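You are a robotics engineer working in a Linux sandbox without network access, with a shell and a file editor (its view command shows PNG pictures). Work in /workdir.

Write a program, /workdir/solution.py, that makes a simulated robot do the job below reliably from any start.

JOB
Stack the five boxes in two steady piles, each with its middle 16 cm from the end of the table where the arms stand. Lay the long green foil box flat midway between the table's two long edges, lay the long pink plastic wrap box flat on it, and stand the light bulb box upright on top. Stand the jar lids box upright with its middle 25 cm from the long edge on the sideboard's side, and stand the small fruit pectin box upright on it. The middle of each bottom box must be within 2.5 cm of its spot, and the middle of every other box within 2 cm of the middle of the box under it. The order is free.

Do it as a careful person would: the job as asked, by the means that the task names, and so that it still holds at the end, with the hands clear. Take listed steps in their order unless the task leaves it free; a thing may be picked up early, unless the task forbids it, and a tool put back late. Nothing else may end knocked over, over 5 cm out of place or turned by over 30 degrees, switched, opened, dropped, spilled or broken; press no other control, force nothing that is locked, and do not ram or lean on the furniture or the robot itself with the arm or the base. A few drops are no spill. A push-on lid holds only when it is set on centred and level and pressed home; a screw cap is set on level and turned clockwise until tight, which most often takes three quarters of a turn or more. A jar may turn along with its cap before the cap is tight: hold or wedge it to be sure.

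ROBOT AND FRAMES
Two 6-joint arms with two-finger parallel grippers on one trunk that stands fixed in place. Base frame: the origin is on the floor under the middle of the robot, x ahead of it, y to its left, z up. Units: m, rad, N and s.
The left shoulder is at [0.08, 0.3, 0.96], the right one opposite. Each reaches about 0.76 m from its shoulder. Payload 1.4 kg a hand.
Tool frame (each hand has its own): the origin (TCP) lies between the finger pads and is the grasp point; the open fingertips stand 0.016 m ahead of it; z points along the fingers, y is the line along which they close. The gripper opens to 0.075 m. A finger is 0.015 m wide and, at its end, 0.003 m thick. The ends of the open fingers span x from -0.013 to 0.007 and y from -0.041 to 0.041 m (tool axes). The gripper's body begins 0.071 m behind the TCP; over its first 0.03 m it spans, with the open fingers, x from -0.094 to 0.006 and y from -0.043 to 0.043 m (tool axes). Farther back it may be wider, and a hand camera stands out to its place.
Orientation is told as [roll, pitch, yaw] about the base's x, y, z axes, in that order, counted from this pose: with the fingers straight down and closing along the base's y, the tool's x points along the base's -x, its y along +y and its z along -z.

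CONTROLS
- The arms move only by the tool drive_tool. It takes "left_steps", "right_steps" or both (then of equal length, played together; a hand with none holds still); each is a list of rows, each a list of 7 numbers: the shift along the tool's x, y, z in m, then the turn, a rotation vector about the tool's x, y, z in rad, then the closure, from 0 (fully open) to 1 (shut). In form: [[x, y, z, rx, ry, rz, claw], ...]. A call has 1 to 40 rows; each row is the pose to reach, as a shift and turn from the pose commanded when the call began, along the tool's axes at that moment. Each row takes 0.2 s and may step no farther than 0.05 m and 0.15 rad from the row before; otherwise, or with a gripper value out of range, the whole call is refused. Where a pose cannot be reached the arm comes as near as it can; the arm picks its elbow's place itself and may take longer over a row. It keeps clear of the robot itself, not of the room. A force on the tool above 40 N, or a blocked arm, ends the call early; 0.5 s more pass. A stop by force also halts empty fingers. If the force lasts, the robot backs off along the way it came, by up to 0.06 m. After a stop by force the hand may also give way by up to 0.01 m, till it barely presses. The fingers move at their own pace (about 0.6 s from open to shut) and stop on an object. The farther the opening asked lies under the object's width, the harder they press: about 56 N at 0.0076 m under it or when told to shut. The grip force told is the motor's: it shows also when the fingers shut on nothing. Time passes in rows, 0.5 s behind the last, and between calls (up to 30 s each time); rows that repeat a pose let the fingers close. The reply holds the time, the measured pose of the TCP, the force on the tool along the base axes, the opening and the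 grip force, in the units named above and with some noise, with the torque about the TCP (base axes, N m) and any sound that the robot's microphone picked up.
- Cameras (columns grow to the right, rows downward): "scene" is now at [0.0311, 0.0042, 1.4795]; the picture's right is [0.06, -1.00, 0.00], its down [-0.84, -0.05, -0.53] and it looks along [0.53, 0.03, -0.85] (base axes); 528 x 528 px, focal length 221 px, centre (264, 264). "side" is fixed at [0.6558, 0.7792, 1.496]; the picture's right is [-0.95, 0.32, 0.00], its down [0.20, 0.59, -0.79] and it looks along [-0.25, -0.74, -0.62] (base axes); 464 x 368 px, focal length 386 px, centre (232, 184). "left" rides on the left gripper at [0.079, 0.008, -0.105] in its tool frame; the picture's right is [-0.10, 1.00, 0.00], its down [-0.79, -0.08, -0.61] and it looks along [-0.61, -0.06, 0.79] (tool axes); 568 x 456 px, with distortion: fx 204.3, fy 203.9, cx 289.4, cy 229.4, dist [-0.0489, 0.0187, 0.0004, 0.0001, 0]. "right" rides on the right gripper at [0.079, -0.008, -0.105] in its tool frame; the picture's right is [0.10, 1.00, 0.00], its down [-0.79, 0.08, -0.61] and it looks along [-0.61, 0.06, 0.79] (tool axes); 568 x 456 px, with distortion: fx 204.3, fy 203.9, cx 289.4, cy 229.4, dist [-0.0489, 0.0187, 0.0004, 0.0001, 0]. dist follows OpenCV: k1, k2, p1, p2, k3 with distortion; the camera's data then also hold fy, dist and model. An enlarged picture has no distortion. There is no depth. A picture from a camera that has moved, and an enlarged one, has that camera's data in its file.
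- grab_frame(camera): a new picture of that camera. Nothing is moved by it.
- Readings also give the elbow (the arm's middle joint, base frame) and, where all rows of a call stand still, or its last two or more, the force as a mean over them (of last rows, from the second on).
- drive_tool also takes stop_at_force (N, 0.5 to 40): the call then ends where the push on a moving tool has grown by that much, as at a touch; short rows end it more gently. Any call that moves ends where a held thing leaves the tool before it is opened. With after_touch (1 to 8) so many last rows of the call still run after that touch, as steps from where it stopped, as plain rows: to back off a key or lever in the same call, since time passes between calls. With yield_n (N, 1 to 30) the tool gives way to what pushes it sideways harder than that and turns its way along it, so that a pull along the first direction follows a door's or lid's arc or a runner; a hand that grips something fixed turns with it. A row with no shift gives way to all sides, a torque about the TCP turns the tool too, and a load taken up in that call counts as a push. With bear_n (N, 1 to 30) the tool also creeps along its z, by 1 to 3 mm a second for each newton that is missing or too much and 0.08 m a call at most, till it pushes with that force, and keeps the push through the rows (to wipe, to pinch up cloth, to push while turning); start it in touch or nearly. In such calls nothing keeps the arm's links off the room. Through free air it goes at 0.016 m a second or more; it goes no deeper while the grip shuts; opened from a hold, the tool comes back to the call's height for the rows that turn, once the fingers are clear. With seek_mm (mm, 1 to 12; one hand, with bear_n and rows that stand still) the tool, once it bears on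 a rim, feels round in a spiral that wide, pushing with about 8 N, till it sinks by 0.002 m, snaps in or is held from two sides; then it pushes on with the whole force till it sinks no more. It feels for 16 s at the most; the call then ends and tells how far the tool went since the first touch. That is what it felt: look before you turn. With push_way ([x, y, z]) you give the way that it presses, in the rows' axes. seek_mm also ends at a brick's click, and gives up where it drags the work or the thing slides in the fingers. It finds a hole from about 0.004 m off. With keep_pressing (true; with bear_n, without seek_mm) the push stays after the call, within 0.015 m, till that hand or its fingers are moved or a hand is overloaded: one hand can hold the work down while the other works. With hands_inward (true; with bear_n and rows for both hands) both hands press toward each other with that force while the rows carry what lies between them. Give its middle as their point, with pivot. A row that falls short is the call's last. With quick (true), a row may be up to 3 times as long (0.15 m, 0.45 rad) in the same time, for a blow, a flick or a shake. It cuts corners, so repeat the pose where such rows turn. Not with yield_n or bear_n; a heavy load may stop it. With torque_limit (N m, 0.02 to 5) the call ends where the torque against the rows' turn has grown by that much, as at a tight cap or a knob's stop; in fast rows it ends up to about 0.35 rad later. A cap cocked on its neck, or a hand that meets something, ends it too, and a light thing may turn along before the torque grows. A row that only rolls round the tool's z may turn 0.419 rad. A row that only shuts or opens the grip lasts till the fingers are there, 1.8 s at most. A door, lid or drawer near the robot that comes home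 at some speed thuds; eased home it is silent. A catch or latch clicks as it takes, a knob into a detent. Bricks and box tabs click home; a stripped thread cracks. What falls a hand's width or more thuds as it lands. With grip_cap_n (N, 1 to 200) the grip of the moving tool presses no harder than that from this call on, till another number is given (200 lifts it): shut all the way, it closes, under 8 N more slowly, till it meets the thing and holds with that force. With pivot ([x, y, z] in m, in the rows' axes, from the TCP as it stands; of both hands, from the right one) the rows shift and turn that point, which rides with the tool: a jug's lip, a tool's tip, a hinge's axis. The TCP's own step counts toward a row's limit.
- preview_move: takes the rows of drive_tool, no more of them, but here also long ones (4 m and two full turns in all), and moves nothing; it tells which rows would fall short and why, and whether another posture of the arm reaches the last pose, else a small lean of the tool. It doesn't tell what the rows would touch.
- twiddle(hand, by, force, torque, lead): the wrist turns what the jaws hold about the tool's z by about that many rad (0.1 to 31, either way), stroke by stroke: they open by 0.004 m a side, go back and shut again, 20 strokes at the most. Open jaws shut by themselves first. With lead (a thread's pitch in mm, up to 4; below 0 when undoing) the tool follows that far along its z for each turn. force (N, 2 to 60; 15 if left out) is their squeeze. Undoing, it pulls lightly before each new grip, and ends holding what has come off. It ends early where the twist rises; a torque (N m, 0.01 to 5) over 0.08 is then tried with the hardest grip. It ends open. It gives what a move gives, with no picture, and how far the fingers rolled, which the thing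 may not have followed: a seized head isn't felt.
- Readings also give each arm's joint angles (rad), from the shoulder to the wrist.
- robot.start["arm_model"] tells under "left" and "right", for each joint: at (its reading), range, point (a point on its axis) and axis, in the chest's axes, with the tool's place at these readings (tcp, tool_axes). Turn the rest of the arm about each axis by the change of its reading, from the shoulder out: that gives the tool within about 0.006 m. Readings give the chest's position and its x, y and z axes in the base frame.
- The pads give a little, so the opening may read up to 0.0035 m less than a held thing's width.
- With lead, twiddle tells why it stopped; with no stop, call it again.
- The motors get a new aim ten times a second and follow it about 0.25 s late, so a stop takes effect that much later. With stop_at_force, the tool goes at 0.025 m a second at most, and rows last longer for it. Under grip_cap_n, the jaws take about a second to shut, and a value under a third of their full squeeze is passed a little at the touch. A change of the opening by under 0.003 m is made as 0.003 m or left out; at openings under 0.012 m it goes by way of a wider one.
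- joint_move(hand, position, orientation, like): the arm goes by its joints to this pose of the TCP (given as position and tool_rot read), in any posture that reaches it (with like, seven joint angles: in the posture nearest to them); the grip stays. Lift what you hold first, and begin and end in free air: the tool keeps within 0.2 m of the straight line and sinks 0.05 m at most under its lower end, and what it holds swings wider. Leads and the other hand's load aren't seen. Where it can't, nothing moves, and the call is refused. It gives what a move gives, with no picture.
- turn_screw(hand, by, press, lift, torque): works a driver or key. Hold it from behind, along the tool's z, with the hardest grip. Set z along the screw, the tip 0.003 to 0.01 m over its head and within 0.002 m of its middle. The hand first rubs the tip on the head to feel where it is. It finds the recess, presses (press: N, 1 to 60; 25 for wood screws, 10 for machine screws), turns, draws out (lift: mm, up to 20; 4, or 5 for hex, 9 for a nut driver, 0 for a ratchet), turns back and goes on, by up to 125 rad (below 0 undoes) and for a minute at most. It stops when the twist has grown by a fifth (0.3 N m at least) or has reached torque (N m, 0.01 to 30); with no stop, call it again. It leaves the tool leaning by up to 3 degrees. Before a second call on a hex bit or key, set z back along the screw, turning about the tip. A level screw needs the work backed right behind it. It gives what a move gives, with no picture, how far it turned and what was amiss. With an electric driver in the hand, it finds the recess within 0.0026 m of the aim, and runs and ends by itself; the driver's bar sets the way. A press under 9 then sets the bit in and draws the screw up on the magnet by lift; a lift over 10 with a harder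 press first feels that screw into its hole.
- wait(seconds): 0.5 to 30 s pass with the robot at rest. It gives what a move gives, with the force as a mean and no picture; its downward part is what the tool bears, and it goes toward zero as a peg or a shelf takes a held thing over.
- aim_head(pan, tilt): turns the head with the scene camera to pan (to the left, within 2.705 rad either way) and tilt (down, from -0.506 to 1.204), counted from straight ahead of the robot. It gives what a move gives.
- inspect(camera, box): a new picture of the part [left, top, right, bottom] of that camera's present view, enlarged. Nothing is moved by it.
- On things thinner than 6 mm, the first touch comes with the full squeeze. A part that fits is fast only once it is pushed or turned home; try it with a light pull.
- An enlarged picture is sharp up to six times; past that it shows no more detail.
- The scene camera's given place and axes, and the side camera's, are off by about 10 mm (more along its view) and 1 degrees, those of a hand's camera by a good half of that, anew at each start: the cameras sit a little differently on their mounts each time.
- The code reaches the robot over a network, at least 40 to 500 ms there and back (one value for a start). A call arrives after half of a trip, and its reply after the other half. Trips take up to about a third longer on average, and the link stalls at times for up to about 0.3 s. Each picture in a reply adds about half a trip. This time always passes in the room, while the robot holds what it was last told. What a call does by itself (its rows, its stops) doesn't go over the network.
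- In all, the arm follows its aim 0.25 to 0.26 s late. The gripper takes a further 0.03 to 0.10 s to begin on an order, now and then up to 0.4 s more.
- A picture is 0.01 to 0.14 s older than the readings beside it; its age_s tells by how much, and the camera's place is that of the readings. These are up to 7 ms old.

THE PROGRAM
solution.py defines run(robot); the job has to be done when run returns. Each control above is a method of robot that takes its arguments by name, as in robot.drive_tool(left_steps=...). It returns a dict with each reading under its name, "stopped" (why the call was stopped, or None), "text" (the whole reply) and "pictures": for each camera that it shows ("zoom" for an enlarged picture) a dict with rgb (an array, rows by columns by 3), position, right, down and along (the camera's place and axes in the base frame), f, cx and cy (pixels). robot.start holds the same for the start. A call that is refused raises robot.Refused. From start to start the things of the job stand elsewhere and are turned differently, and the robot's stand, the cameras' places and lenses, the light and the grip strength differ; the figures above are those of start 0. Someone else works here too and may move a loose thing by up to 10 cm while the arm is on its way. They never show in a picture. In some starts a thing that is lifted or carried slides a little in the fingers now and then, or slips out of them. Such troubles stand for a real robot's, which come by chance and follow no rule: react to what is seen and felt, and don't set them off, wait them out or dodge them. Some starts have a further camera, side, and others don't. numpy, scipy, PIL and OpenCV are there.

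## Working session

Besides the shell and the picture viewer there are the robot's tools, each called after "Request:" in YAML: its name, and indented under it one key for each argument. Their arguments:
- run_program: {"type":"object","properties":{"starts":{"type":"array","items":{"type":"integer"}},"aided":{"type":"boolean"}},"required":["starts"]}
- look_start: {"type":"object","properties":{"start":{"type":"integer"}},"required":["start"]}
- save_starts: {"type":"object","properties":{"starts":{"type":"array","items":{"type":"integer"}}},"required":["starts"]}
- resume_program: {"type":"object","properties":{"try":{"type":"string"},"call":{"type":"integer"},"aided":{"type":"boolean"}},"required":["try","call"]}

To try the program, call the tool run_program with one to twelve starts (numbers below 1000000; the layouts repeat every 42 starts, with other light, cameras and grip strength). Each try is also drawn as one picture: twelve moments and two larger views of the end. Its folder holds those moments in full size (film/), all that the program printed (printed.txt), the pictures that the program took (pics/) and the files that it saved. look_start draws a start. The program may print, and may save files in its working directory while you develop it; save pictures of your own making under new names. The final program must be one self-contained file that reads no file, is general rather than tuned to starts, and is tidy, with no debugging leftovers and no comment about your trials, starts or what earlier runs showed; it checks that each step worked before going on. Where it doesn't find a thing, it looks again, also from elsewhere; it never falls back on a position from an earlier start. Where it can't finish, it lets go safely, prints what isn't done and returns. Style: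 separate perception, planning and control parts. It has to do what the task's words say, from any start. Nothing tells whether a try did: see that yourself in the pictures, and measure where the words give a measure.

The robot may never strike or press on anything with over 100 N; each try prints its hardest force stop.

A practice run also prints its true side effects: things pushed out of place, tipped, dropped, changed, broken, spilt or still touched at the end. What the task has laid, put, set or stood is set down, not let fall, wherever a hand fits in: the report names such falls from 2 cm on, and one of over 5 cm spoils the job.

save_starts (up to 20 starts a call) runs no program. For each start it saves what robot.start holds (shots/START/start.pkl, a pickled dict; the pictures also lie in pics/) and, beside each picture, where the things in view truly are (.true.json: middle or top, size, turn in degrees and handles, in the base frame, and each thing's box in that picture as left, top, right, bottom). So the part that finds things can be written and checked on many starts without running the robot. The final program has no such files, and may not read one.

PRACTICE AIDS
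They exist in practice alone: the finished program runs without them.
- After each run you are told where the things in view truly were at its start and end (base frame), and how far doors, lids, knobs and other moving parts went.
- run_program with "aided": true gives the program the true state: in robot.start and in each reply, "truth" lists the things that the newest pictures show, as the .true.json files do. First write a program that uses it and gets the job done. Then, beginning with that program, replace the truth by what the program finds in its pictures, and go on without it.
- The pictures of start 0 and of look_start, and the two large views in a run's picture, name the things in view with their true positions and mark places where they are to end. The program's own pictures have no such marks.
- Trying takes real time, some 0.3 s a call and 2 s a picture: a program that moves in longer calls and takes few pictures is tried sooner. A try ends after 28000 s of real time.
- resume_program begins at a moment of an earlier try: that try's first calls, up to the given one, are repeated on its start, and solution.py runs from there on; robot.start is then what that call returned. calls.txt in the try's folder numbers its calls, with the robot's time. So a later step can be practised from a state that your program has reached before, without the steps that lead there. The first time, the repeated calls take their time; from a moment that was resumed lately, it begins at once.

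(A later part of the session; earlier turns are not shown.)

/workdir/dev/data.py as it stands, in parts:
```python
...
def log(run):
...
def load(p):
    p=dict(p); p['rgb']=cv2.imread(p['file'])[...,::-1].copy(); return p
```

```bash
cd /workdir; cat src/e_plan.py
```

```text
# ======================================================================================
# Planning
# ======================================================================================

LIFT = 0.025        # how high a box is carried over what it stood on or is to stand on
VIEW_BACK = 0.05    # how much farther back than need be a hand takes its first look

# Centres and half sizes of what is to be kept clear of: the robot's shelf in the base frame;
# the table, the chairs' backs and the tableware from the middle of the table's near end.
SHELF = ((0.03, 0.0, 0.84), (0.13, 0.42, 0.05))
FURNITURE = {
    'table': ((0.85, 0.0, -0.1), (0.85, 0.48, 0.1)),
    'left chairs': ((0.85, 0.9, -0.2), (0.7, 0.14, 0.42)),
    'right chairs': ((0.85, -0.9, -0.2), (0.7, 0.14, 0.42)),
    'tableware': ((0.9, 0.0, 0.1), (0.28, 0.13, 0.13)),
}


@dataclass
class Move:
    """One box's way from where it is to a target pose."""
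    name: str
    side: str
    entry: np.ndarray       # the tool in the box's frame, before the fingers close
    grasp: np.ndarray       # the same once the box has lined up with the pads
    back: float             # how far behind that, along the fingers, they are clear of the box
    opening: float
    target: np.ndarray
    cost: float


def backed(T, distance):
    return T @ pose(p=-np.asarray(distance)[..., None] * UP)


def shortfall(value, wanted, least):
    """A cost that is nil from the wanted value up, one at the least value, and endless under it."""
    return np.where(value < least, np.inf, np.clip((wanted - value) / (wanted - least), 0, 1) ** 2)


def between(A, B, shares):
    """Poses on the straight way from A to B."""
    shares = np.asarray(shares)[:, None]
    return pose(rot(shares * rotvec(axes(B) @ axes(A).T)) @ axes(A), place(A) + shares * (place(B) - place(A)))


def way_lengths(T):
    """The way travelled along poses, a turn counting as the way of a point 0.2 m off."""
    steps = unscrew(inv(T[:-1]) @ T[1:])
    return np.append(0, np.cumsum(norm(steps * [1, 1, 1, 0.2, 0.2, 0.2])))


class Layout:
    """Where the table and the boxes are, or would be, and what that means for the job."""

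    def __init__(self, things):
        self.things = things
        self.boxes = {name: T for name, T in things.items() if name != 'table'}
        self.end = pose(axes(things['table']), place(things['table'] @ pose(p=-HALF['table'] * [1, 0, 0])))
        self.end[2, 3] = TABLE_HEIGHT

    def changed(self, name, T):
        return Layout(self.things | {name: T})

    def obstacles(self, without=None):
        return ([(pose(p=SHELF[0]), SHELF[1])]
                + [(self.end @ pose(p=centre), half) for centre, half in FURNITURE.values()]
                + [(T, HALF[name]) for name, T in self.boxes.items() if name != without])

    def floor_under(self, name, T):
        """The height of what a box comes down on from this pose."""
        points = apply(T, SURFACE[name])
        tops = [top_of(other, U) for other, U in self.boxes.items() if other != name
                and top_of(other, U) < bottom_of(name, T) + 0.015
                and box_distance(points * [1, 1, 0] + place(U) * UP, U, HALF[other]).min() < 0]
        return max(tops, default=TABLE_HEIGHT)

    def goal(self, name):
        """Where a box belongs: on its support as that stands, or else as that is to stand."""
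        support = SUPPORT[name]
        if support == 'table':
            return self.end @ pose(p=(FROM_END, FROM_RIGHT_EDGE[name] - HALF['table'][1], HALF[name][2]))
        under = self.boxes[support] if self.is_placed(support) else self.goal(support)
        return levelled(name, under, top_of(support, under))

    def is_placed(self, name, tolerance=None):
        support = SUPPORT[name]
        if name not in self.boxes or support != 'table' and not self.is_placed(support):
            return False
        T = self.boxes[name]
        miss = place(T) - place(self.goal(name))
        tolerance = tolerance or (0.02 if support == 'table' else 0.015)
        return T[2, 2] > np.cos(0.12) and abs(miss[2]) < 0.012 and norm(miss[:2]) < tolerance

    def unplaced(self):
        return [name for name in BOXES if not self.is_placed(name)]

    def resting_on(self, name):
        return [other for other, U in self.boxes.items() if other != name
                and bottom_of(other, U) > top_of(name, self.boxes[name]) - 0.015
                and gap_between(other, U, name, self.boxes[name]) < 0.01]

    def uppermost(self, name):
        above = self.resting_on(name)
        return self.uppermost(above[0]) if above else name

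    def in_the_way(self, name):
        """Boxes that lie on this one, or on or close beside its goal."""
        goal = self.goal(name)
        return self.resting_on(name) + [
            other for other, U in self.boxes.items() if other != name and not self.is_placed(other)
            and gap_between(name, goal, other, U) < 0.022]


class Planner:
    def __init__(self, belief):
        self.belief, self.rng = belief, np.random.default_rng(0)

    def layout(self):
        return Layout(self.belief.things())

    # ---- what is possible

    def strain(self, side, T):
        """The cost of holding the tool at these poses; endless where the arm cannot."""
        q, spare = self.belief.joints_for(side, T)
        return shortfall(spare, 0.02, 0.003) + shortfall(self.belief.arms[side].room(q), 0.15, 0.035)

    @staticmethod
    def clearance(T, balls, obstacles):
        centres = apply(T, balls[:, :3])
        return np.min([(box_distance(centres, U, half) - balls[:, 3]).min(axis=-1) for U, half in obstacles], axis=0)

    def body_clearance(self, side, T, obstacles):
        """The clearance of the gripper's body, its camera and the forearm."""
        arm = self.belief.arms[side]
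        links, radii = link_balls(arm.chain(arm.inverse(T)[0])[0])
        forearm = np.min([box_distance(links[1], U, half).min(axis=-1) for U, half in obstacles], axis=0) - radii[0]
        return np.minimum(forearm, self.clearance(T, np.vstack(gripper_parts(0)[2:]), obstacles))

    def tightness(self, side, name, layout, tools, back):
        """The cost of passing between the grip and its back-off pose, and the best opening for it."""
        way = backed(tools[:, None], back[:, None] * [0, 0.3, 0.6, 1])
        own, others = [(layout.boxes[name], HALF[name])], layout.obstacles(without=name)
        cost = 3 * shortfall(self.body_clearance(side, way, own).min(axis=1), 0.018, 0.006)
        cost += 3 * shortfall(self.body_clearance(side, way, others).min(axis=1), 0.025, 0.008)
        width = 2 * resting_frame(name, layout.boxes[name])[1][1]
        openings = sorted({min(FULL_OPENING, width + extra) for extra in (0.03, 0.02, 0.014, 0.01)}, reverse=True)
        costs = []
        for opening in openings:
            fingers = np.vstack(gripper_parts(opening)[:2])
            costs.append(3 * shortfall(self.clearance(way[:, :3], fingers, own).min(axis=1), 0.008, 0.002)
                         + 3 * shortfall(self.clearance(way[:, :3], fingers, others).min(axis=1), 0.012, -0.001))
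        return cost + np.min(costs, axis=0), np.array(openings)[np.argmin(costs, axis=0)]

    # ---- grasps

    @staticmethod
    def grasps(name, T, askew):
        """Ways to take a box by its broad sides: entries, grasps, back-offs and costs."""
        frame, half = resting_frame(name, T)
        long = half[0] > 0.1
        offsets = np.array([0, 0.02, 0.035, 0.05, 0.08, 0.11] if long else [0, 0.012, 0.025, 0.04])
        offsets = offsets[offsets < half[0] - 0.017]
        depths = np.minimum((0.028, 0.018), 2 * half[2] - (0.03, 0.037))
        flip, tilt, offset, depth, lean, skew = grid(
            (0, np.pi), np.radians(np.arange(-60, 61, 5)), np.union1d(-offsets, offsets), depths,
            np.radians((-12, -8, -4, 0, 4, 8, 12) if askew else (0,)),
            np.radians((-20, -10, 0, 10, 20) if askew else (0,)))
        grasp = pose(turn(2, flip) @ turn(1, tilt) @ TOOL_DOWN, np.stack([offset, 0 * offset, half[2] - depth], axis=1))
        middle = place(backed(grasp, (depth / np.cos(tilt) - 0.016) / 2))
        entry = pivoted(middle, np.stack([0 * lean] * 3 + [lean, 0 * lean, skew], axis=1)) @ grasp
        cost = ((tilt / 0.7) ** 2 + (offset / (0.035 if long else 0.025)) ** 2 + 60 * (depths[0] - depth)
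                + (lean / 0.1) ** 2 + (skew / 0.2) ** 2)
        return frame @ entry, frame @ grasp, (depth + 0.034) / np.cos(tilt), cost

    def lifted(self, side, T):
        """Tool poses just above the given ones: straight up, or drawn in a little where the arm is short."""
        inward = unit((self.belief.arms[side].base - place(T)) * [1, 1, 0])
        straight = shifted(T, LIFT * UP)
        short = self.belief.joints_for(side, straight)[1] < 0.008
        return shifted(straight, 0.012 * inward * short[..., None])

    def _transfers(self, side, name, layout, targets, askew):
        """The best move with one hand to each target."""
        T = layout.boxes[name]
        entry, grasp, back, cost = self.grasps(name, T, askew)
        cost = cost + 2 * self.strain(side, T @ entry)
        entry, grasp, back, cost = (a[np.isfinite(cost)] for a in (entry, grasp, back, cost))
        if not len(cost):
            return
        cost = cost + self.strain(side, backed(T @ entry, back + 0.01)) + self.strain(side, self.lifted(side, T @ entry))
        for target in targets:
            tools = target @ grasp
            turning = norm(rotvec(axes(target) @ axes(T).T))
            total = (cost + 2 * self.strain(side, tools) + self.strain(side, shifted(tools, LIFT * UP))
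                     + self.strain(side, backed(tools, back)) + (0.1 * turning if turning < 2.6 else np.inf))
            order, best = np.argsort(total)[:min(np.isfinite(total).sum(), 600)], None
            for batch in np.array_split(order, len(order) // 40 + 1):
                if not len(batch) or best and total[batch[0]] >= best.cost - 0.3:
                    break
                taking, openings = self.tightness(side, name, layout, T @ entry[batch], back[batch])
                leaving, _ = self.tightness(side, name, layout.changed(name, target), tools[batch], back[batch])
                costs = total[batch] + taking + leaving
                k = costs.argmin()
                if costs[k] < (best.cost if best else np.inf):
                    i = batch[k]
                    best = Move(name, side, entry[i], grasp[i], back[i], openings[k], target, costs[k])
            if best:
                yield best

    def transfer(self, name, layout, target, sides=SIDES, askew=True):
        """The best move that brings a box to a pose, or to that pose turned end for end."""
        targets = [target, pose(turn(2, np.pi) @ axes(target), place(target))]
        best = None
        for crooked in (False, True) if askew else (False,):
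            moves = [move for side in sides for move in self._transfers(side, name, layout, targets, crooked)]
            best = min(moves, key=lambda move: move.cost, default=best)
            if best and best.cost < 6:
                break
        return best

    # ---- the order of work

    def spots(self, name, layout):
        """Free poses on the table where a box could wait, the handiest first."""
        T, long = layout.boxes[name], HALF[name][0] > 0.1
        frame = resting_frame(name, T)[0]
        heading = (inv(layout.end) @ T @ frame)[:3, 0]
        x, y, yaw, upright = grid(np.arange(0.07 if not long else 0.11, 0.24 if long else 0.19, 0.02),
                                  np.arange(-0.4, 0.401, 0.02), (0, np.arctan2(heading[1], heading[0])), (1, 0))
        lying = np.where(upright[:, None, None], np.eye(4), inv(frame))
        height = np.where(upright, HALF[name][2], resting_frame(name, T)[1][2])
        spots = layout.end @ pose(turn(2, yaw), np.stack([x, y, height], axis=1)) @ lying
        spots = spots[(upright == 1) | (T[2, 2] < 0.9)]
        around = [(other, U) for other, U in layout.boxes.items() if other != name]
        around += [(other, layout.goal(other)) for other in layout.unplaced()
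                   if SUPPORT[other] == 'table' and other != name]
        gap = np.min([gap_between(name, spots, other, U) for other, U in around], axis=0)
        reach = np.min([norm(place(spots)[:, :2] - arm.base[:2]) for arm in self.belief.arms.values()], axis=0)
        cost = (4 * shortfall(gap, 0.06, 0.024) + 5 * norm(place(spots) - place(T))
                + 3 * norm(place(spots) - place(layout.goal(name))) + (np.maximum(np.abs(reach - 0.4), 0.04) / 0.08) ** 2
                + 1 - np.abs((inv(layout.end) @ spots)[:, 0, 0]) + 3 * (1 - spots[:, 2, 2]))
        return best_distinct(spots[np.isfinite(cost)], -cost[np.isfinite(cost)], 10, 0.035)

    def detour(self, mover, name, layout):
        """A move that sets one box aside, and its cost together with that of then placing the named box."""
        best = None, np.inf
        for rank, spot in enumerate(self.spots(mover, layout)):
            move = self.transfer(mover, layout, spot)
            if move:
                after = layout.changed(mover, move.target)
                free = Layout({n: T for n, T in after.things.items() if n not in after.in_the_way(name)})
                onward = self.transfer(name, free, after.goal(name), askew=False)
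                cost = move.cost + (onward.cost if onward else 40) + 0.3 * rank
                best = min(best, (move, cost), key=lambda option: option[1])
                if best[1] < 8 + rank:
                    break
        return best

    def next_move(self, name):
        """The next step towards having a box in its place, or None."""
        layout = self.layout()
        blockers = layout.in_the_way(name)
        if blockers:
            return self.detour(layout.uppermost(blockers[0]), name, layout)[0]
        direct = self.transfer(name, layout, layout.goal(name))
        options = [(direct, direct.cost)] if direct else []
        movers = [name] + [other for other in layout.unplaced() if other != name and other in layout.boxes
                           and min(gap_between(name, T, other, layout.boxes[other])
                                   for T in (layout.boxes[name], layout.goal(name))) < 0.15]
        for mover in movers:
            if min((cost for _, cost in options), default=np.inf) > 9:
                move, cost = self.detour(layout.uppermost(mover), name, layout)
                options.append((move, 0.7 * cost + 1))
        return min(options, key=lambda option: option[1])[0]

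    # ---- ways

    def line(self, side, goal):
        """Joint readings along the straight way to a true pose, or None."""
        start = self.belief.hand(side)
        steps = int(way_lengths(np.array([start, goal]))[-1] / 0.01) + 2
        q, spare = self.belief.joints_for(side, between(start, goal, np.linspace(0, 1, steps)[1:]))
        reachable = spare[-1] > 0.0005 and self.belief.arms[side].room(q[-1]) > 0.01
        return np.vstack([self.belief.joints[side], q]) if reachable else None

    def way_clearance(self, side, T, obstacles):
        """The clearance of an arm with its fingers as they are and with what they hold."""
        belief = self.belief
        balls = gripper_parts(belief.opening[side])[:2]
        for name in (name for name, holder in belief.holder.items() if holder == side):
            points = apply(inv(belief.hand(side)) @ belief.thing(name), SURFACE[name])
            balls.append(np.column_stack([points, np.zeros(len(points))]))
        return np.minimum(self.clearance(T, np.vstack(balls), obstacles), self.body_clearance(side, T, obstacles))

    def _free_way(self, side, goal, boldness):
        """A way through joint space that rises after the start and before the goal."""
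        arm, corners = self.belief.arms[side], [self.belief.joints[side], goal]
        detours = [end + boldness * self.rng.normal((0, -0.35, 0, 0, 0, 0), (0.15, 0.2, 0.3, 0.3, 0.1, 0.1))
                   for end in corners]
        corners[1:1] = [np.clip(q, arm.range[:, 0] + 0.2, arm.range[:, 1] - 0.08)
                        for q in detours if boldness and self.rng.random() < 0.7]
        legs = [np.linspace(a, b, int(norm(b - a) / 0.06) + 2)[1:] for a, b in zip(corners, corners[1:])]
        return np.vstack([corners[0], *legs])

    def _level_way(self, side, goal, boldness):
        """A way on which a held box keeps its bearing, or None if the arm cannot follow it."""
        start = self.belief.hand(side)
        top = max(start[2, 3], goal[2, 3]) + 0.1 * boldness * self.rng.random() ** 2
        corners = between(start, goal, [0, *np.sort(self.rng.random(2)).round(1), 1])
        corners[1:3, 2, 3] = top
        corners[1:3, :2, 3] += boldness * self.rng.normal((-0.02, 0), 0.05, (2, 2))
        lengths = np.diff(way_lengths(corners))
        legs = [between(A, B, np.linspace(0, 1, int(length / 0.012) + 2)[1:])
                for A, B, length in zip(corners, corners[1:], lengths)]
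        q, spare = self.belief.joints_for(side, np.concatenate(legs))
        q = np.vstack([self.belief.joints[side], q])
        followable = (spare.min() > 0.001 and self.belief.arms[side].room(q[1:]).min() > 0.02
                      and np.abs(np.diff(q, axis=0)).max() < 0.5)
        return q if followable else None

    def route(self, side, goal, margin):
        """Joint readings along a clear way to a true pose, or None."""
        belief = self.belief
        held = next((name for name, holder in belief.holder.items() if holder == side), None)
        obstacles, end = self.layout().obstacles(without=held), belief.joints_for(side, goal)[0]
        best, best_cost = None, np.inf
        for attempt in range(300):
            boldness = min(attempt / 10, self.rng.uniform(0.2, 1.3))
            q = self._level_way(side, goal, boldness) if held else self._free_way(side, end, boldness)
            if q is None:
                continue
            T = belief.hand(side, q=q)
            way, clear = way_lengths(T), self.way_clearance(side, T, obstacles)
            wanted = np.minimum(margin, np.minimum(clear[0] + 0.15 * way, clear[-1] + 0.15 * (way[-1] - way)))
            lack = np.max(wanted - clear)
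            cost = way[-1] + 60 * lack + (3 * (T[:, 2, 3].mean() - T[0, 2, 3]) if held else 0)
            if cost < best_cost and (clear > 0.6 * wanted - 0.002).all():
                best, best_cost, best_lack = q, cost, lack
            if best is not None and attempt >= (40 if held else 0) and best_lack < 0.002 + attempt * 5e-5:
                break
        return best

    def viewpoints(self, side, earlier):
        """High poses from which a hand's camera sees the boxes, those most unlike earlier ones first."""
        belief, layout, sign = self.belief, self.layout(), 1 if side == 'left' else -1
        draws = self.rng.uniform((0.25, 0.0, 0.97, -0.7, -0.9, -1.5), (0.6, 0.42, 1.06, 0.7, 0.1, 1.5), (1500, 6))
        T = tool_pose(draws[:, :3] * [1, sign, 1], draws[:, 3:])
        T = T[self.strain(side, T) < 0.1]
        T = T[self.way_clearance(side, T, layout.obstacles()) > 0.08]
        X = apply(inv(T @ belief.mount[side]), np.array([place(U) for U in layout.boxes.values()]))
        shown = ((np.abs(X[..., 0]) < 1.05 * X[..., 2]) & (X[..., 1] < -0.1 * np.abs(X[..., 2]))
                 & (X[..., 1] > -0.85 * X[..., 2])).sum(axis=1)
        q = belief.joints_for(side, T)[0]
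        unlike = np.min([norm((q - other) * [1, 1, 1, 1, 1.5, 0.5]) for other in earlier], axis=0) if earlier else 0
        return T[np.argsort(-np.minimum(shown, 3 if earlier else 5) - unlike)[:5]]
```

```bash
cd /workdir; cat solution.py; cat dev/data.py dev/h1.py dev/p1.py dev/g1.py; ls runs | tail -30; ls dev
```

```text
import numpy as np
from scipy.spatial.transform import Rotation
UP=np.array([0.,0,1])
TOOL_DOWN=np.diag([-1.,1,-1])
def rot(v): return Rotation.from_rotvec(v).as_matrix()
def rotvec(R): return Rotation.from_matrix(R).as_rotvec()
def pose(R=np.eye(3),p=(0,0,0)):
    T=np.eye(4);T[:3,:3]=R;T[:3,3]=p;return T
def inv(T): return pose(T[:3,:3].T,-T[:3,:3].T@T[:3,3])
def unit(v): return v/np.linalg.norm(v,axis=-1,keepdims=True)
def wrap(a): return (a+np.pi)%(2*np.pi)-np.pi
def tool_R(rpy): return Rotation.from_euler('xyz',rpy).as_matrix()@TOOL_DOWN
def tool_rpy(R): return Rotation.from_matrix(R@TOOL_DOWN).as_euler('xyz')
class Kinematics:
    """Closed-form inverse kinematics: a swivel, three parallel hinges and a two-axis wrist."""
    def __init__(s,model,chest):
        real=[i for i,a in enumerate(model['axis']) if np.linalg.norm(a)>.5]
        s.real=real
        s.at=np.array(model['at'])[real]; s.range=np.array(model['range'])[real]
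        P=np.array(model['point'])[real]@chest[:3,:3].T+chest[:3,3]
        A=unit(np.array(model['axis'])[real]@chest[:3,:3].T)
        s.P,s.A=P,A
        u,_,vt=np.linalg.svd(chest[:3,:3]@np.array(model['tool_axes']).T)
        R=u@vt; tcp=chest[:3,:3]@model['tcp']+chest[:3,3]
        s.T0=pose(R,tcp)
        wrist=P[4]+A[4]*((P[5]-P[4])@A[4])
        s.wrist_in_tool=R.T@(wrist-tcp)
        s.base=np.array([P[0,0],P[0,1],P[1,2]])
        out=np.cross(A[1],UP)
        s.offset=(P[1]-s.base)@out
        s.upper,s.fore,s.neck=(np.linalg.norm(d) for d in (P[2]-P[1],P[3]-P[2],wrist-P[3]))
        s.sign=np.sign([A[0]@UP,1,1,1,A[4]@np.cross(unit(wrist-P[3]),A[1])*-1,A[5]@R[:,2]])
        s.zero=0
        s.zero=s.at-s.sign*s._angles(s.T0[None])[0][0]
    def _angles(s,T):
        R=T[:,:3,:3]; z=R[:,:,2]
        w=T[:,:3,3]+R@s.wrist_in_tool-s.base
        swivel=np.arctan2(w[:,1],w[:,0])
        out=np.stack([np.cos(swivel),np.sin(swivel),0*swivel],1); side=np.cross(UP,out)
        across=np.sum(z*side,1)
        neck=unit(z-across[:,None]*side)
        hinge=np.cross(side,neck)
        j4=w-s.neck*neck-s.offset*out
        r,h=np.sum(j4*out,1),j4[:,2]; d=np.hypot(r,h)
        spare=s.upper+s.fore-d
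        lift=np.arccos(np.clip((s.upper**2+d*d-s.fore**2)/(2*s.upper*d),-1,1))
        bend=np.pi-np.arccos(np.clip((s.upper**2+s.fore**2-d*d)/(2*s.upper*s.fore),-1,1))
        a2=-np.arctan2(h,r)-lift
        a4=wrap(np.arctan2(-neck[:,2],np.sum(neck*out,1))-a2-bend)
        a5=-np.arcsin(np.clip(across,-1,1))
        a6=np.arctan2(-np.sum(hinge*R[:,:,1],1),np.sum(hinge*R[:,:,0],1))
        elbow=s.base+out*(s.offset+s.upper*np.cos(a2))[:,None]-UP*(s.upper*np.sin(a2))[:,None]
        return np.stack([swivel,a2,bend,a4,a5,a6],1),spare,elbow,j4+s.base+s.offset*out
    def ik(s,T):
        a,spare,elbow,j4=s._angles(T)
        q=s.zero+s.sign*a
        margin=np.minimum(q-s.range[:,0],s.range[:,1]-q).min(1)
        return q,np.where(spare>0,margin,spare*10)
    def fk(s,q):
        T=np.eye(4)
        for p,a,d in zip(s.P,s.A,np.asarray(q)-s.at):
            R=rot(a*d); T=T@pose(R,p-R@p)
        return T@s.T0
np.set_printoptions(precision=4,suppress=True,linewidth=200)
class Arm:
    def __init__(s,robot,h):
        s.robot,s.h=robot,h; d=robot.start
        s.k=Kinematics(d['arm_model'][h],pose(np.array(d['chest axes']).T,d['chest position']))
        s.read(d); s.cmd=s.T.copy(); s.claw=0.
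    def read(s,r):
        s.r=r; s.T=pose(tool_R(r[s.h+'_tool_rot']),r[s.h+'_position'])
    def rows(s,path,claw=None,**kw):
        if claw is not None: s.claw=claw
        for i in range(0,len(path),40):
            part=path[i:i+40]
            rows=[]
            for T in part:
                D=inv(s.cmd)@T; rows.append([*map(float,D[:3,3]),*map(float,rotvec(D[:3,:3])),float(s.claw)])
            r=s.robot.drive_tool(**{s.h+'_steps':rows},**kw); s.cmd=part[-1].copy(); s.read(r)
            if r['stopped']: print('STOPPED',r['stopped']); break
        return r
    def err(s):
        return (s.T[:3,3]-s.cmd[:3,3])*1000,np.degrees(rotvec(s.T[:3,:3]@s.cmd[:3,:3].T))
    def joint(s,T):
        q0=s.k.ik(s.cmd[None])[0][0]; q1,m=s.k.ik(T[None]); q1=q1[0]
        if m[0]<0: print('unreachable',m); return
        n=int(np.ceil(max(np.abs(q1-q0).sum()/.12,1)))
        return s.rows([s.k.fk(q0+(q1-q0)*(i+1)/n) for i in range(n)])
    def line(s,T,step=.02,**kw):
        A=s.cmd; w=rotvec(T[:3,:3]@A[:3,:3].T); d=T[:3,3]-A[:3,3]
        n=int(np.ceil(max(np.linalg.norm(d)/step,np.linalg.norm(w)/.1,1)))
        return s.rows([pose(rot(w*(i+1)/n)@A[:3,:3],A[:3,3]+d*(i+1)/n) for i in range(n)],**kw)
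    def up(s):
        T=s.cmd.copy(); T[2,3]=max(T[2,3],.99); s.line(T)
    def park(s):
        sg=1 if s.h=='left' else -1
        s.joint(pose(tool_R([0,-.1,sg*1.0]),[.2,sg*.52,1.04]))
def zoom(robot,s,X,r):
    c=X-s['position']; z=c@s['along']; u=s['cx']+s['f']*(c@s['right'])/z; v=s['cy']+s['f']*(c@s['down'])/z
    h=max(44,s['f']*r/z); H,W=s['rgb'].shape[:2]
    return robot.inspect(camera='scene',box=[max(0,int(u-h)),max(0,int(v-h)),min(W,int(u+h)),min(H,int(v+h))])
def spheres(g):
    S=[]
    for s in(1,-1):
        for z,xs,r in((.013,(.003,-.009),.003),(0,(.002,-.012),.004),(-.016,(0,-.012,-.024),.0065),(-.032,(-.003,-.02,-.038),.009),(-.048,(-.005,-.028,-.055),.011),(-.062,(-.007,-.033,-.058,-.082),.013)):
            S+=[(x,s*(g+r),z,r) for x in xs]
    S+=[(x,y,-.082,.013) for x in(-.006,-.031,-.057,-.082) for y in(-.03,0,.03)]
    S+=[(-.044,0,-.11,.034),(-.044,0,-.166,.06),(.088,0,-.116,.026)]+[(x,0,-.118,.01) for x in(0,.02,.04,.06)]
    return np.array(S)
def clear(T,things):
    S=spheres(.0375); P=S[:,:3]@T[:3,:3].T+T[:3,3]; m=(P[:,2]-.76-S[:,3]).min()
    for t in things:
        d=np.abs((P-t['centre'])@rot(UP*np.radians(t['yaw'])))-np.array(t['size'])/2
        m=min(m,(np.linalg.norm(np.maximum(d,0),axis=1)+np.minimum(d.max(1),0)-S[:,3]).min())
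    return m
def run(robot):
    L,R=Arm(robot,'left'),Arm(robot,'right')
    for a in(L,R):
        a.up(); a.park()
    robot.aim_head(pan=0.15,tilt=0.95)
    r=robot.grab_frame(camera='scene'); sc=r['pictures']['scene']
    things={t['name']:t for t in r['truth']+robot.start['truth'] if t['name'].startswith('box')}
    zoom(robot,sc,np.array([.5,.1,.76]),.62)
    for y in(.36,.08,-.2): zoom(robot,sc,np.array([.52,y,.79]),.23)
    for h in('left','right'): robot.inspect(camera=h,box=[180,140,400,316])
    rng=np.random.default_rng(int(sc['f']*10))

    for a in(L,R):
        sg=1 if a.h=='left' else -1; n=0
        p=robot.start['pictures'][a.h]; Rt=tool_R(robot.start[a.h+'_tool_rot']); along=p['along']@Rt; cam=(p['position']-robot.start[a.h+'_position'])@Rt
        cs=np.array([t['centre'] for t in things.values()])
        for k in range(20000):
            T=pose(tool_R([rng.uniform(-.9,.9),rng.uniform(-1.0,.3),rng.uniform(-1.7,1.7)]),[rng.uniform(.25,.62),sg*rng.uniform(-.1,.45),rng.uniform(.96,1.05)])
            if a.k.ik(T[None])[1][0]<.1 or clear(T,things.values())<.075: continue
            d=unit((cs-T[:3,3])@T[:3,:3]-cam); dn=np.array([-.79,0,-.61]); z=d@along
            if ((z>.3)&(np.abs(d[:,1])<1.1*z)&(d@dn<.05*z)&(d@dn>-.9*z)).sum()<3: continue
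            q0=a.k.ik(a.cmd[None])[0][0];q1=a.k.ik(T[None])[0][0]
            if min(clear(a.k.fk(q0+(q1-q0)*u),things.values()) for u in np.linspace(.1,.9,15))<.06: continue
            a.joint(T); robot.grab_frame(camera=a.h); n+=1
            if n==14: break
        a.park()

# ---- development recorder ----
import pickle as _pickle, cv2 as _cv2, time as _time
class _Recorder:
    def __init__(s,robot):
        s._r=robot; s.start=robot.start; s.Refused=robot.Refused; s._f=open('log.pkl','wb'); s._n=0; s._save('start',{},robot.start)
    def _save(s,name,kw,r):
        if isinstance(r,dict):
            r=dict(r); r['pictures']={c:{k:v for k,v in p.items() if k!='rgb'} for c,p in r.get('pictures',{}).items()}
        _pickle.dump((name,kw,r),s._f); s._f.flush()
    def __getattr__(s,name):
        def call(**kw):
            try: r=getattr(s._r,name)(**kw)
            except s.Refused as e:
                s._save(name,kw,'REFUSED '+str(e)); raise
            s._n+=1; s._save(name,kw,r); return r
        return call
_run=run
def run(robot):
    t=_time.time(); c=_time.process_time(); rec=_Recorder(robot)
    try: _run(rec)
    finally: print(f'[dev] real {_time.time()-t:.0f}s cpu {_time.process_time()-c:.0f}s calls {rec._n}')
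import pickle,json,glob,numpy as np
short={'box of aluminum foil':'foil','box of fruit pectin':'pectin','box of jar lids':'lids','box of light bulbs':'bulbs','box of plastic wrap':'wrap','dining table':'table'}
def start(s): return pickle.load(open(f'/workdir/shots/{s}/start.pkl','rb'))
def truth(s):
    T={}
    for f in glob.glob(f'/workdir/shots/{s}/pics/*.true.json'):
        for t in json.load(open(f))['things']:
            if t['name'] in short: T[short[t['name']]]=t
    return T
import cv2,os
def log(run):
    out=[]
    with open(f'/workdir/runs/{run}/log.pkl','rb') as f:
        while True:
            try: out.append(pickle.load(f))
            except EOFError: break
    files=sorted(glob.glob(f'/workdir/runs/{run}/pics/*.png'))
    files=[f for f in files if not os.path.basename(f).startswith('000')]
    k=0
    for name,kw,r in out:
        if not isinstance(r,dict): continue
        for c,p in r['pictures'].items():
            if name=='start': p['file']=f'/workdir/runs/{run}/pics/000_{c}.png'
            else:
                p['file']=files[k]; assert c in files[k],(c,files[k]); k+=1
            p['camera']=kw.get('camera',c)
    return out
def load(p):
    p=dict(p); p['rgb']=cv2.imread(p['file'])[...,::-1].copy(); return p
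from g1 import *
import sys,time
def truepose(n,t): return pose(turn(2,np.radians(t['yaw']+(90 if n in('foil','wrap') else 0))),t['centre'])
class Fake:
    def inspect(s,camera,box): return {'pictures':{'zoom':s.pics[camera]}}
def err(b,T):
    o=[]
    for n in BOXES:
        if n in b.anchor:
            U=b.thing(n); o.append(f"{n[0]}{np.round((place(U)-place(T[n]))*1000).astype(int)}{np.degrees(wrap_angle(2*(np.arctan2(U[1,0],U[0,0])-np.arctan2(T[n][1,0],T[n][0,0])))/2):.1f}")
        else: o.append(n+' MISSING')
    return ' '.join(o)
def survey(run,verbose=True):
    L=data.log(run); st=L[0][2]; s=int(run.split('start')[1]); tr=data.truth(s); T={n:truepose(n,t) for n,t in tr.items() if n!='table'}
    b=Belief(st); f=Fake(); e=Eyes(f,b); k=0; ims=[]; t0=time.time(); sh=[]
    for i,(n,kw,r) in enumerate(L):
        if 't' in r: b.read(r)
        if n=='grab_frame' and kw['camera']=='scene' and k==0:
            v=e._view('scene',data.load(r['pictures']['scene'])); e.find_table(v); sg=e.observe(v,True); sh.append(sg['table'].share)
        if n=='inspect' and kw['camera']=='scene':
            v=e._view('scene',data.load(r['pictures']['zoom'])); k+=1
            if k==1:
                sg=e.observe(v,True); sh.append(sg['table'].share); e.find(v,BOXES); sg=e.observe(v,True); sh+=[x.share for x in sg.values()]
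                im=draw(v,b.expect('scene',list(b.anchor))[0],4); u=(v.pixels(apply(inv(b.camera('scene')),place(T['pectin'])[None]*.5+place(T['lids'])*.5))[0]*4).astype(int); ims.append(np.pad(im,((300,300),(300,300),(0,0)))[u[1]+80:u[1]+520,u[0]+100:u[0]+500])
            else: sg=e.observe(v); sh+=[x.share for x in sg.values() if x.seen>300]
        if n=='inspect' and kw['camera']!='scene':
            f.pics={kw['camera']:data.load(r['pictures']['zoom'])}; assert e.calibrate_mount(kw['camera'])
            if kw['camera']=='right': break
    tb=b.thing('table')@pose(p=HALF['table']*[-1,0,1])
    # align by the boxes
    A=np.array([place(b.thing(n))[:2] for n in BOXES if n in b.anchor]); B=np.array([place(T[n])[:2] for n in BOXES if n in b.anchor]); a,c=A-A.mean(0),B-B.mean(0)
    yaw=np.arctan2(np.sum(a[:,0]*c[:,1]-a[:,1]*c[:,0]),np.sum(a*c)); R=turn(2,yaw); G=pose(R,np.r_[B.mean(0),0]-R@np.r_[A.mean(0),0])
    if verbose: print(run[4:],'tab',np.round(place(G@tb@pose(p=(.16,0,0)))[:2]*1000,1),f'{np.degrees(rotvec(axes(G@tb))[2]):.1f}',err(b,{n:inv(G)@U for n,U in T.items()}),np.round(np.array(sh)*100).astype(int),f'{time.time()-t0:.1f}s')
    return b,e,L[i+1:],ims,G
if __name__=='__main__':
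    ims=[]
    for run in sorted(glob.glob('../runs/00[78]*')): ims+=survey(os.path.basename(run))[3]
    mont(ims[:8],'../v/m.png',4)
from h1 import *
TAB={}
def table_of(s):
    import pickle
    if not os.path.exists('../v/tabs.pkl'):
        out={}
        for k in range(42):
            st=data.start(k); b=Belief(st); e=Eyes(None,b); v=e._view('scene',st['pictures']['scene']); ok=e.find_table(v)
            out[k]=place(b.thing('table'))[:2]-[.85,0] if ok else None; print(k,out[k] if not ok else np.round(out[k]*100,1))
        pickle.dump(out,open('../v/tabs.pkl','wb'))
    return np.round(pickle.load(open('../v/tabs.pkl','rb'))[s]/.05)*.05
def world(s,jit=None):
    st=data.start(s); b=Belief(st); t=table_of(s)
    b.put('table',pose(p=(t[0]+.85,t[1],.7475)),np.zeros((6,6)))
    for n,t in data.truth(s).items():
        if n!='table': b.put(n,levelled(n,truepose(n,t),.76),np.zeros((6,6)))
    return b
def desc(m,b):
    T=b.thing(m.name); fr=resting_frame(m.name,T)[0]; G=inv(fr)@m.grasp; sk=np.degrees(rotvec(axes(inv(fr)@m.entry)@axes(G).T))
    return f"{m.name[0]}{m.side[0].upper()} t{np.degrees(np.arccos(-G[2,2])):.0f} u{abs(G[0,3])*1000:.0f}"+(f" sk{sk[0]:.0f}/{sk[2]:.0f}" if norm(sk)>1 else '')+f" o{m.opening*1000:.0f} c{m.cost:.1f}"
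if __name__=='__main__':
  table_of(0)
  for s in map(int,sys.argv[1:]):
    b=world(s); P=Planner(b); out=[]; t0=time.time()
    for k in range(12):
        todo=P.layout().unplaced()
        if not todo: break
        m=P.next_move(todo[0])
        if m is None: out.append('STUCK '+todo[0]); break
        d=desc(m,b); b.put(m.name,m.target,np.zeros((6,6))); out.append(d+('' if P.layout().is_placed(m.name) else ' aside'))
    print(s,' | '.join(out),f'{time.time()-t0:.0f}s',flush=True)
from sol import *
import sol, data, glob, os
from mont import mont
from scipy.optimize import least_squares
np.set_printoptions(precision=1,suppress=True,linewidth=200)
rng=np.random.default_rng(0)
def mount(r,h,p): return inv(tool_pose(r[h+'_position'],r[h+'_tool_rot']))@camera_pose(p)
def draw(v,poses,scale=1):
    im=cv2.resize(np.clip(v.rgb[...,::-1],0,255).astype(np.uint8),None,fx=scale,fy=scale,interpolation=cv2.INTER_CUBIC)
    im[cv2.resize(v.valid,None,fx=scale,fy=scale)<.5,0]=140
    for n in poses:
        t=Trace(v,n,poses); d,s,seen=t.edges(v,2)
        for p,a,b,c in zip(t.pixels,d,s,seen):
            if np.abs(p).max()<2000: cv2.circle(im,tuple(int(v) for v in ((p+.5)*scale-.5)*8),9,(0,255,0) if b>0 and abs(a)<1.5 else (0,0,255) if c else (255,255,0),-1,cv2.LINE_AA,3)
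    return im
def spread(T,sd):
    X=np.eye(6)*1e-5; J=unscrew(inv(T)@inv(screw(X))@T).T/1e-5; return J@np.diag(sd)**2@J.T
if __name__=='__main__':
    ims=[]
    for run in sorted(glob.glob('../runs/00[78]*'))[:9]:
        L=data.log(os.path.basename(run)); st=L[0][2]
        for n,kw,r in L:
            if n=='inspect' and kw['camera']=='left':
                h=kw['camera']; M=mount(st,h,st['pictures'][h]); v=View(data.load(r['pictures']['zoom']))
                s=track(v,{'fingers':inv(M)},spread(inv(M),[.007]*3+[.01]*3),rng)['fingers']
                print(run,h,(place(inv(s.pose))-place(M))*1000,s.seen,s.share); ims.append(draw(v,{'fingers':s.pose}))
    mont(ims[:6],'../v/m.png',3)
004_start0
005_start0
006_start2
007_start1
007_start12
007_start13
007_start18
007_start3
007_start5
007_start7
007_start9
008_start13
008_start20
008_start21
008_start23
008_start26
008_start29
008_start3
008_start33
008_start34
008_start38
build.sh
data.py
e1.py
e2.py
e3.py
e4.py
f1.py
g1.py
g2.py
g3.py
h1.py
h2.py
h3.py
h4.py
kin.py
mini.py
mont.py
o1
o2
p1.py
reach.py
rec.py
sol.py
t1.py
t2.py
t3.py
t3b.py
t4.py
t5.py
t6.py
trk.py
```

View /workdir/start0/pics/000_side.png

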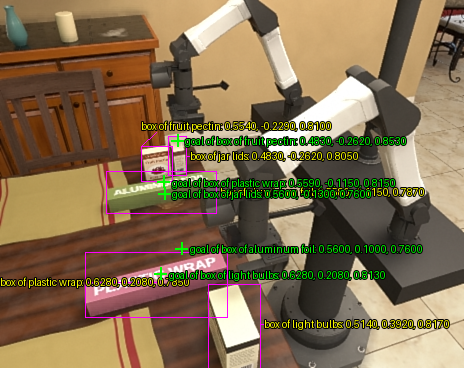

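```bash
cd /workdir; cat dev/h3.py; cat dev/mont.py; cat runs/008_start3/calls.txt | head -20; cat runs/008_start3/printed.txt; python - <<'E'
import sys; sys.path.insert(0,'dev')
import data
L=data.log('008_start3')
print(L[1][2]['text']); print({k:v for k,v in L[1][2].items() if k not in('text','truth')})
for n,kw,r in L:
    if n=='grab_frame': print(r['text'], r.get('truth')); break
E
```

```text
from h1 import *
np.set_printoptions(precision=1)
for run in sys.argv[1:]:
    b,e,L,_,G=survey(run); cnt={h:0 for h in SIDES}; ims=[]; out={h:[] for h in SIDES}; t0=time.time()
    for n,kw,r in L:
        if 't' in r: b.read(r)
        if n=='grab_frame' and kw['camera']!='scene':
            h=kw['camera']; v=e._view(h,data.load(r['pictures'][h])); T0=b.hand(h)
            sg=e.observe(v,tries=3 if cnt[h]<2 else 1); cnt[h]+=any(s.good for s in sg.values()); d=unscrew(inv(T0)@b.hand(h))
            out[h].append(f"{norm(d[:3])*1000:.1f}/{np.degrees(norm(d[3:])):.1f}:"+''.join(str(min(9,int(s.share*10))) if s.seen>40 else '.' for s in sg.values()))
            ims.append(draw(v,b.expect(h,BOXES)[0]))
    for h in SIDES: print(' ',h[0],' '.join(out[h]))
    s=int(run.split('start')[1]); T={n:truepose(n,t) for n,t in data.truth(s).items() if n!='table'}; print('  ',err(b,{n:inv(G)@U for n,U in T.items()}),f'{(time.time()-t0)/len(ims):.2f}s/look')
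    mont(ims[:3]+ims[-3:],f'../v/m{s}.png',3)
import sys,cv2,numpy as np
def mont(ims,out,cols=3,labels=None):
    H=max(i.shape[0] for i in ims);W=max(i.shape[1] for i in ims)
    rows=(len(ims)+cols-1)//cols
    M=np.zeros((rows*H,cols*W,3),np.uint8)
    for k,i in enumerate(ims):
        y,x=k//cols*H,k%cols*W
        M[y:y+i.shape[0],x:x+i.shape[1]]=i
        if labels: cv2.putText(M,str(labels[k]),(x+4,y+16),0,.5,(0,255,255),1,cv2.LINE_AA)
    cv2.imwrite(out,M)
if __name__=='__main__':
    mont([cv2.imread(f) for f in sys.argv[3:]],sys.argv[1],int(sys.argv[2]),[f.split('/')[-1] for f in sys.argv[3:]])
1 1.9 s drive_tool
2 5.4 s drive_tool
3 6.4 s drive_tool
4 11.3 s drive_tool
5 12.6 s aim_head
6 12.9 s grab_frame
7 13.2 s inspect
8 13.6 s inspect
9 13.9 s inspect
10 14.2 s inspect
11 14.5 s inspect
12 14.9 s inspect
13 22.5 s drive_tool
14 22.7 s grab_frame
15 31.6 s drive_tool
16 32.8 s drive_tool
17 33.0 s grab_frame
18 41.9 s drive_tool
19 44.8 s drive_tool
20 45.0 s grab_frame
[dev] real 235s cpu 1s calls 78
t: 1.9
left_position: [0.397, 0.2988, 0.9844]
left_tool_rot: [0.007, 0.009, -0.012]
left_ft_force: [-5.1, 0.8, -3.5]
left_wrist_torque: [0.0, -0.04, -0.02]
left_gripper_width: 0.075
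left_gripper_force: 0.0
left_joint angles: [0.007, 0.438, 0.0, 1.272, 1.44, 1.578, -0.003]
left_elbow: [0.1921, 0.299, 1.1989]
right_position: [0.2415, -0.1348, 1.0372]
right_tool_rot: [0.009, -0.021, 0.0]
right_ft_force: [0.8, -0.4, 0.0]
right_wrist_torque: [0.01, 0.02, -0.06]
right_gripper_width: 0.075
right_gripper_force: 0.0
right_joint angles: [0.637, 0.03, 0.0, 1.564, 1.527, 1.576, 0.635]
right_elbow: [0.0821, -0.283, 1.2241]
left joints allow a turn about the tool's z of: [2.094, -2.094]
chest position: [0.0002, 0.0001, 0.96]
chest axes: [[1.0, 0.0, 0.0], [0.0, 1.0, 0.0], [0.0, 0.0, 1.0]]
head pan, tilt: [0.126, 1.07]
{'stopped': None, 't': 1.9, 'left_position': [0.397, 0.2988, 0.9844], 'left_tool_rot': [0.007, 0.009, -0.012], 'left_ft_force': [-5.1, 0.8, -3.5], 'left_wrist_torque': [0.0, -0.04, -0.02], 'left_gripper_width': 0.075, 'left_gripper_force': 0.0, 'left_joint angles': [0.007, 0.438, 0.0, 1.272, 1.44, 1.578, -0.003], 'left_elbow': [0.1921, 0.299, 1.1989], 'right_position': [0.2415, -0.1348, 1.0372], 'right_tool_rot': [0.009, -0.021, 0.0], 'right_ft_force': [0.8, -0.4, 0.0], 'right_wrist_torque': [0.01, 0.02, -0.06], 'right_gripper_width': 0.075, 'right_gripper_force': 0.0, 'right_joint angles': [0.637, 0.03, 0.0, 1.564, 1.527, 1.576, 0.635], 'right_elbow': [0.0821, -0.283, 1.2241], "left joints allow a turn about the tool's z of": [2.094, -2.094], 'chest position': [0.0002, 0.0001, 0.96], 'chest axes': [[1.0, 0.0, 0.0], [0.0, 1.0, 0.0], [0.0, 0.0, 1.0]], 'head pan, tilt': [0.126, 1.07], 'pictures': {}}
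taken [{'name': 'box of aluminum foil', 'centre': [0.615, -0.102, 0.788], 'size': [0.05, 0.31, 0.05], 'yaw': 88.0, 'tilt': 1, 'foot_top_z': [0.76, 0.815]}, {'name': 'box of plastic wrap', 'centre': [0.516, 0.111, 0.785], 'size': [0.05, 0.31, 0.05], 'yaw': 90.0, 'tilt': 0, 'foot_top_z': [0.76, 0.81]}, {'name': 'box of light bulbs', 'centre': [0.452, 0.333, 0.817], 'size': [0.12, 0.062, 0.115], 'yaw': 90.0, 'tilt': 0, 'foot_top_z': [0.76, 0.875]}, {'name': 'box of jar lids', 'centre': [0.526, -0.264, 0.805], 'size': [0.09, 0.035, 0.09], 'yaw': 90.0, 'tilt': 0, 'foot_top_z': [0.76, 0.85]}, {'name': 'box of fruit pectin', 'centre': [0.393, -0.14, 0.81], 'size': [0.08, 0.028, 0.1], 'yaw': 180.0, 'tilt': 0, 'foot_top_z': [0.76, 0.86]}]
```

```bash
cd /workdir; ls runs; python - <<'E'
import sys,glob,pickle,os; sys.path.insert(0,'dev')
seen=set()
for f in sorted(glob.glob('runs/*/log.pkl')):
    with open(f,'rb') as h:
        while True:
            try: n,kw,r=pickle.load(h)
            except Exception: break
            if isinstance(r,str): print(f,n,r[:300]); continue
            if r.get('stopped'): print(f,n,{k:v for k,v in kw.items() if 'steps' not in k},r['stopped']); 
            for k in r:
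                if k not in seen: seen.add(k); print('KEY',k, str(r[k])[:200] if k not in('text','truth','pictures','arm_model') else '')
E
grep -h -i -A3 stop runs/00[1-6]*/printed.txt | head -40
```

```text
004_start0
005_start0
006_start2
007_start1
007_start12
007_start13
007_start18
007_start3
007_start5
007_start7
007_start9
008_start13
008_start20
008_start21
008_start23
008_start26
008_start29
008_start3
008_start33
008_start34
008_start38
KEY stopped None
KEY text 
KEY t 0.0
KEY left_position [0.3983, 0.3022, 0.8854]
KEY left_tool_rot [0.009, -0.005, -0.003]
KEY left_ft_force [0.8, 0.4, 0.2]
KEY left_wrist_torque [0.0, 0.05, 0.0]
KEY left_gripper_width 0.075
KEY left_gripper_force 0.0
KEY left_joint angles [-0.002, 0.466, 0.0, 1.625, 1.045, 1.58, -0.005]
KEY left_elbow [0.1989, 0.2999, 1.196]
KEY right_position [0.3973, -0.2994, 0.8843]
KEY right_tool_rot [-0.005, 0.0, 0.009]
KEY right_ft_force [-0.1, -1.1, 0.0]
KEY right_wrist_torque [0.03, 0.01, 0.0]
KEY right_gripper_width 0.075
KEY right_gripper_force 0.1
KEY right_joint angles [0.005, 0.468, 0.0, 1.628, 1.045, 1.576, -0.003]
KEY right_elbow [0.1988, -0.299, 1.1961]
KEY chest position [0.0, -0.0002, 0.9601]
KEY chest axes [[1.0, 0.0, 0.0], [0.0, 1.0, 0.0], [0.0, 0.0, 1.0]]
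KEY head pan, tilt [0.056, 1.009]
KEY truth 
KEY pictures 
KEY arm_model 
KEY left joints allow a turn about the tool's z of [2.094, -2.094]
KEY right joints allow a turn about the tool's z of [2.094, -2.094]
KEY taken 
KEY 1.76 times; it has an f, cx and cy of its own 
KEY 6.00 times; it has an f, cx and cy of its own 
KEY left_mean force [1.93, 2.17, 1.51]
KEY right_mean force [1.93, -2.25, 1.56]
KEY 1.62 times; it has an f, cx and cy of its own 
KEY 3.30 times; it has an f, cx and cy of its own 
KEY 3.88 times; it has an f, cx and cy of its own 
KEY 3.94 times; it has an f, cx and cy of its own 
KEY 3.91 times; it has an f, cx and cy of its own 
KEY 1.64 times; it has an f, cx and cy of its own 
KEY 4.48 times; it has an f, cx and cy of its own 
KEY 4.36 times; it has an f, cx and cy of its own 
KEY 4.22 times; it has an f, cx and cy of its own 
KEY 2.52 times; it has an f, cx and cy of its own 
KEY 1.41 times; it has an f, cx and cy of its own 
KEY 3.85 times; it has an f, cx and cy of its own 
KEY 3.72 times; it has an f, cx and cy of its own 
KEY 3.64 times; it has an f, cx and cy of its own 
KEY 1.42 times; it has an f, cx and cy of its own 
KEY 3.77 times; it has an f, cx and cy of its own 
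runs/007_start13/log.pkl drive_tool {} stopped in row 4 (right hand): the force on the tool passed its limit at 40 N (the readings are from after the stop); the commanded pose is now the measured one
KEY stops so far 1, the hardest at 40 N
KEY stopped in row 4 (right hand) the force on the tool passed its limit at 40 N (the readings are from after the stop); the commanded pose is now the measured one
runs/007_start13/log.pkl drive_tool {} stopped in row 2 (right hand): the force on the tool passed its limit at 40 N (the readings are from after the stop); the commanded pose is now the measured one
KEY stopped in row 2 (right hand) the force on the tool passed its limit at 40 N (the readings are from after the stop); the commanded pose is now the measured one
runs/007_start13/log.pkl drive_tool {} stopped in row 8 (right hand): the force on the tool passed its limit at 40 N (the readings are from after the stop); the commanded pose is now the measured one
KEY right hand out of reach, approached as far as the arm can row 7 (row 7: the arm can't take that pose from this posture; short by 0.007 m and 0.052 rad)
KEY stopped in row 8 (right hand) the force on the tool passed its limit at 40 N (the readings are from after the stop); the commanded pose is now the measured one
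KEY 1.51 times; it has an f, cx and cy of its own 
KEY 4.09 times; it has an f, cx and cy of its own 
KEY 4.00 times; it has an f, cx and cy of its own 
KEY 1.70 times; it has an f, cx and cy of its own 
KEY 4.63 times; it has an f, cx and cy of its own 
KEY 4.51 times; it has an f, cx and cy of its own 
KEY 4.40 times; it has an f, cx and cy of its own 
KEY 1.39 times; it has an f, cx and cy of its own 
KEY 3.67 times; it has an f, cx and cy of its own 
KEY 3.57 times; it has an f, cx and cy of its own 
KEY 4.67 times; it has an f, cx and cy of its own 
KEY 1.83 times; it has an f, cx and cy of its own 
KEY 4.98 times; it has an f, cx and cy of its own 
KEY 4.84 times; it has an f, cx and cy of its own 
KEY 1.37 times; it has an f, cx and cy of its own 
KEY 3.62 times; it has an f, cx and cy of its own 
KEY 3.52 times; it has an f, cx and cy of its own 
KEY 4.71 times; it has an f, cx and cy of its own 
KEY 3.54 times; it has an f, cx and cy of its own 
KEY 1.40 times; it has an f, cx and cy of its own 
KEY 3.80 times; it has an f, cx and cy of its own 
KEY 3.69 times; it has an f, cx and cy of its own 
KEY 3.59 times; it has an f, cx and cy of its own 
KEY 1.86 times; it has an f, cx and cy of its own 
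KEY 5.08 times; it has an f, cx and cy of its own 
KEY 4.94 times; it has an f, cx and cy of its own 
KEY 4.80 times; it has an f, cx and cy of its own 
KEY 4.93 times; it has an f, cx and cy of its own 
KEY 1.63 times; it has an f, cx and cy of its own 
KEY 4.44 times; it has an f, cx and cy of its own 
KEY 4.33 times; it has an f, cx and cy of its own 
KEY 4.19 times; it has an f, cx and cy of its own 
KEY 1.66 times; it has an f, cx and cy of its own 
KEY 4.29 times; it has an f, cx and cy of its own 
up [] ['stopped', 'text', 't', 'left_position', 'left_tool_rot', 'left_ft_force', 'left_wrist_torque', 'left_gripper_width', 'left_gripper_force', 'left_joint angles', 'left_elbow', 'left hand out of reach, approached as far as the arm can', 'right_position', 'right_tool_rot', 'right_ft_force', 'right_wrist_torque', 'right_gripper_width', 'right_gripper_force', 'right_joint angles', 'right_elbow', 'right hand out of reach, approached as far as the arm can', "left joints allow a turn about the tool's z of", "right joints allow a turn about the tool's z of", 'chest position', 'chest axes', 'head pan, tilt', 'truth']
t: 2.0
left_position: [0.3972, 0.3016, 1.0125]
left_tool_rot: [0.009, -0.016, -0.005]
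```

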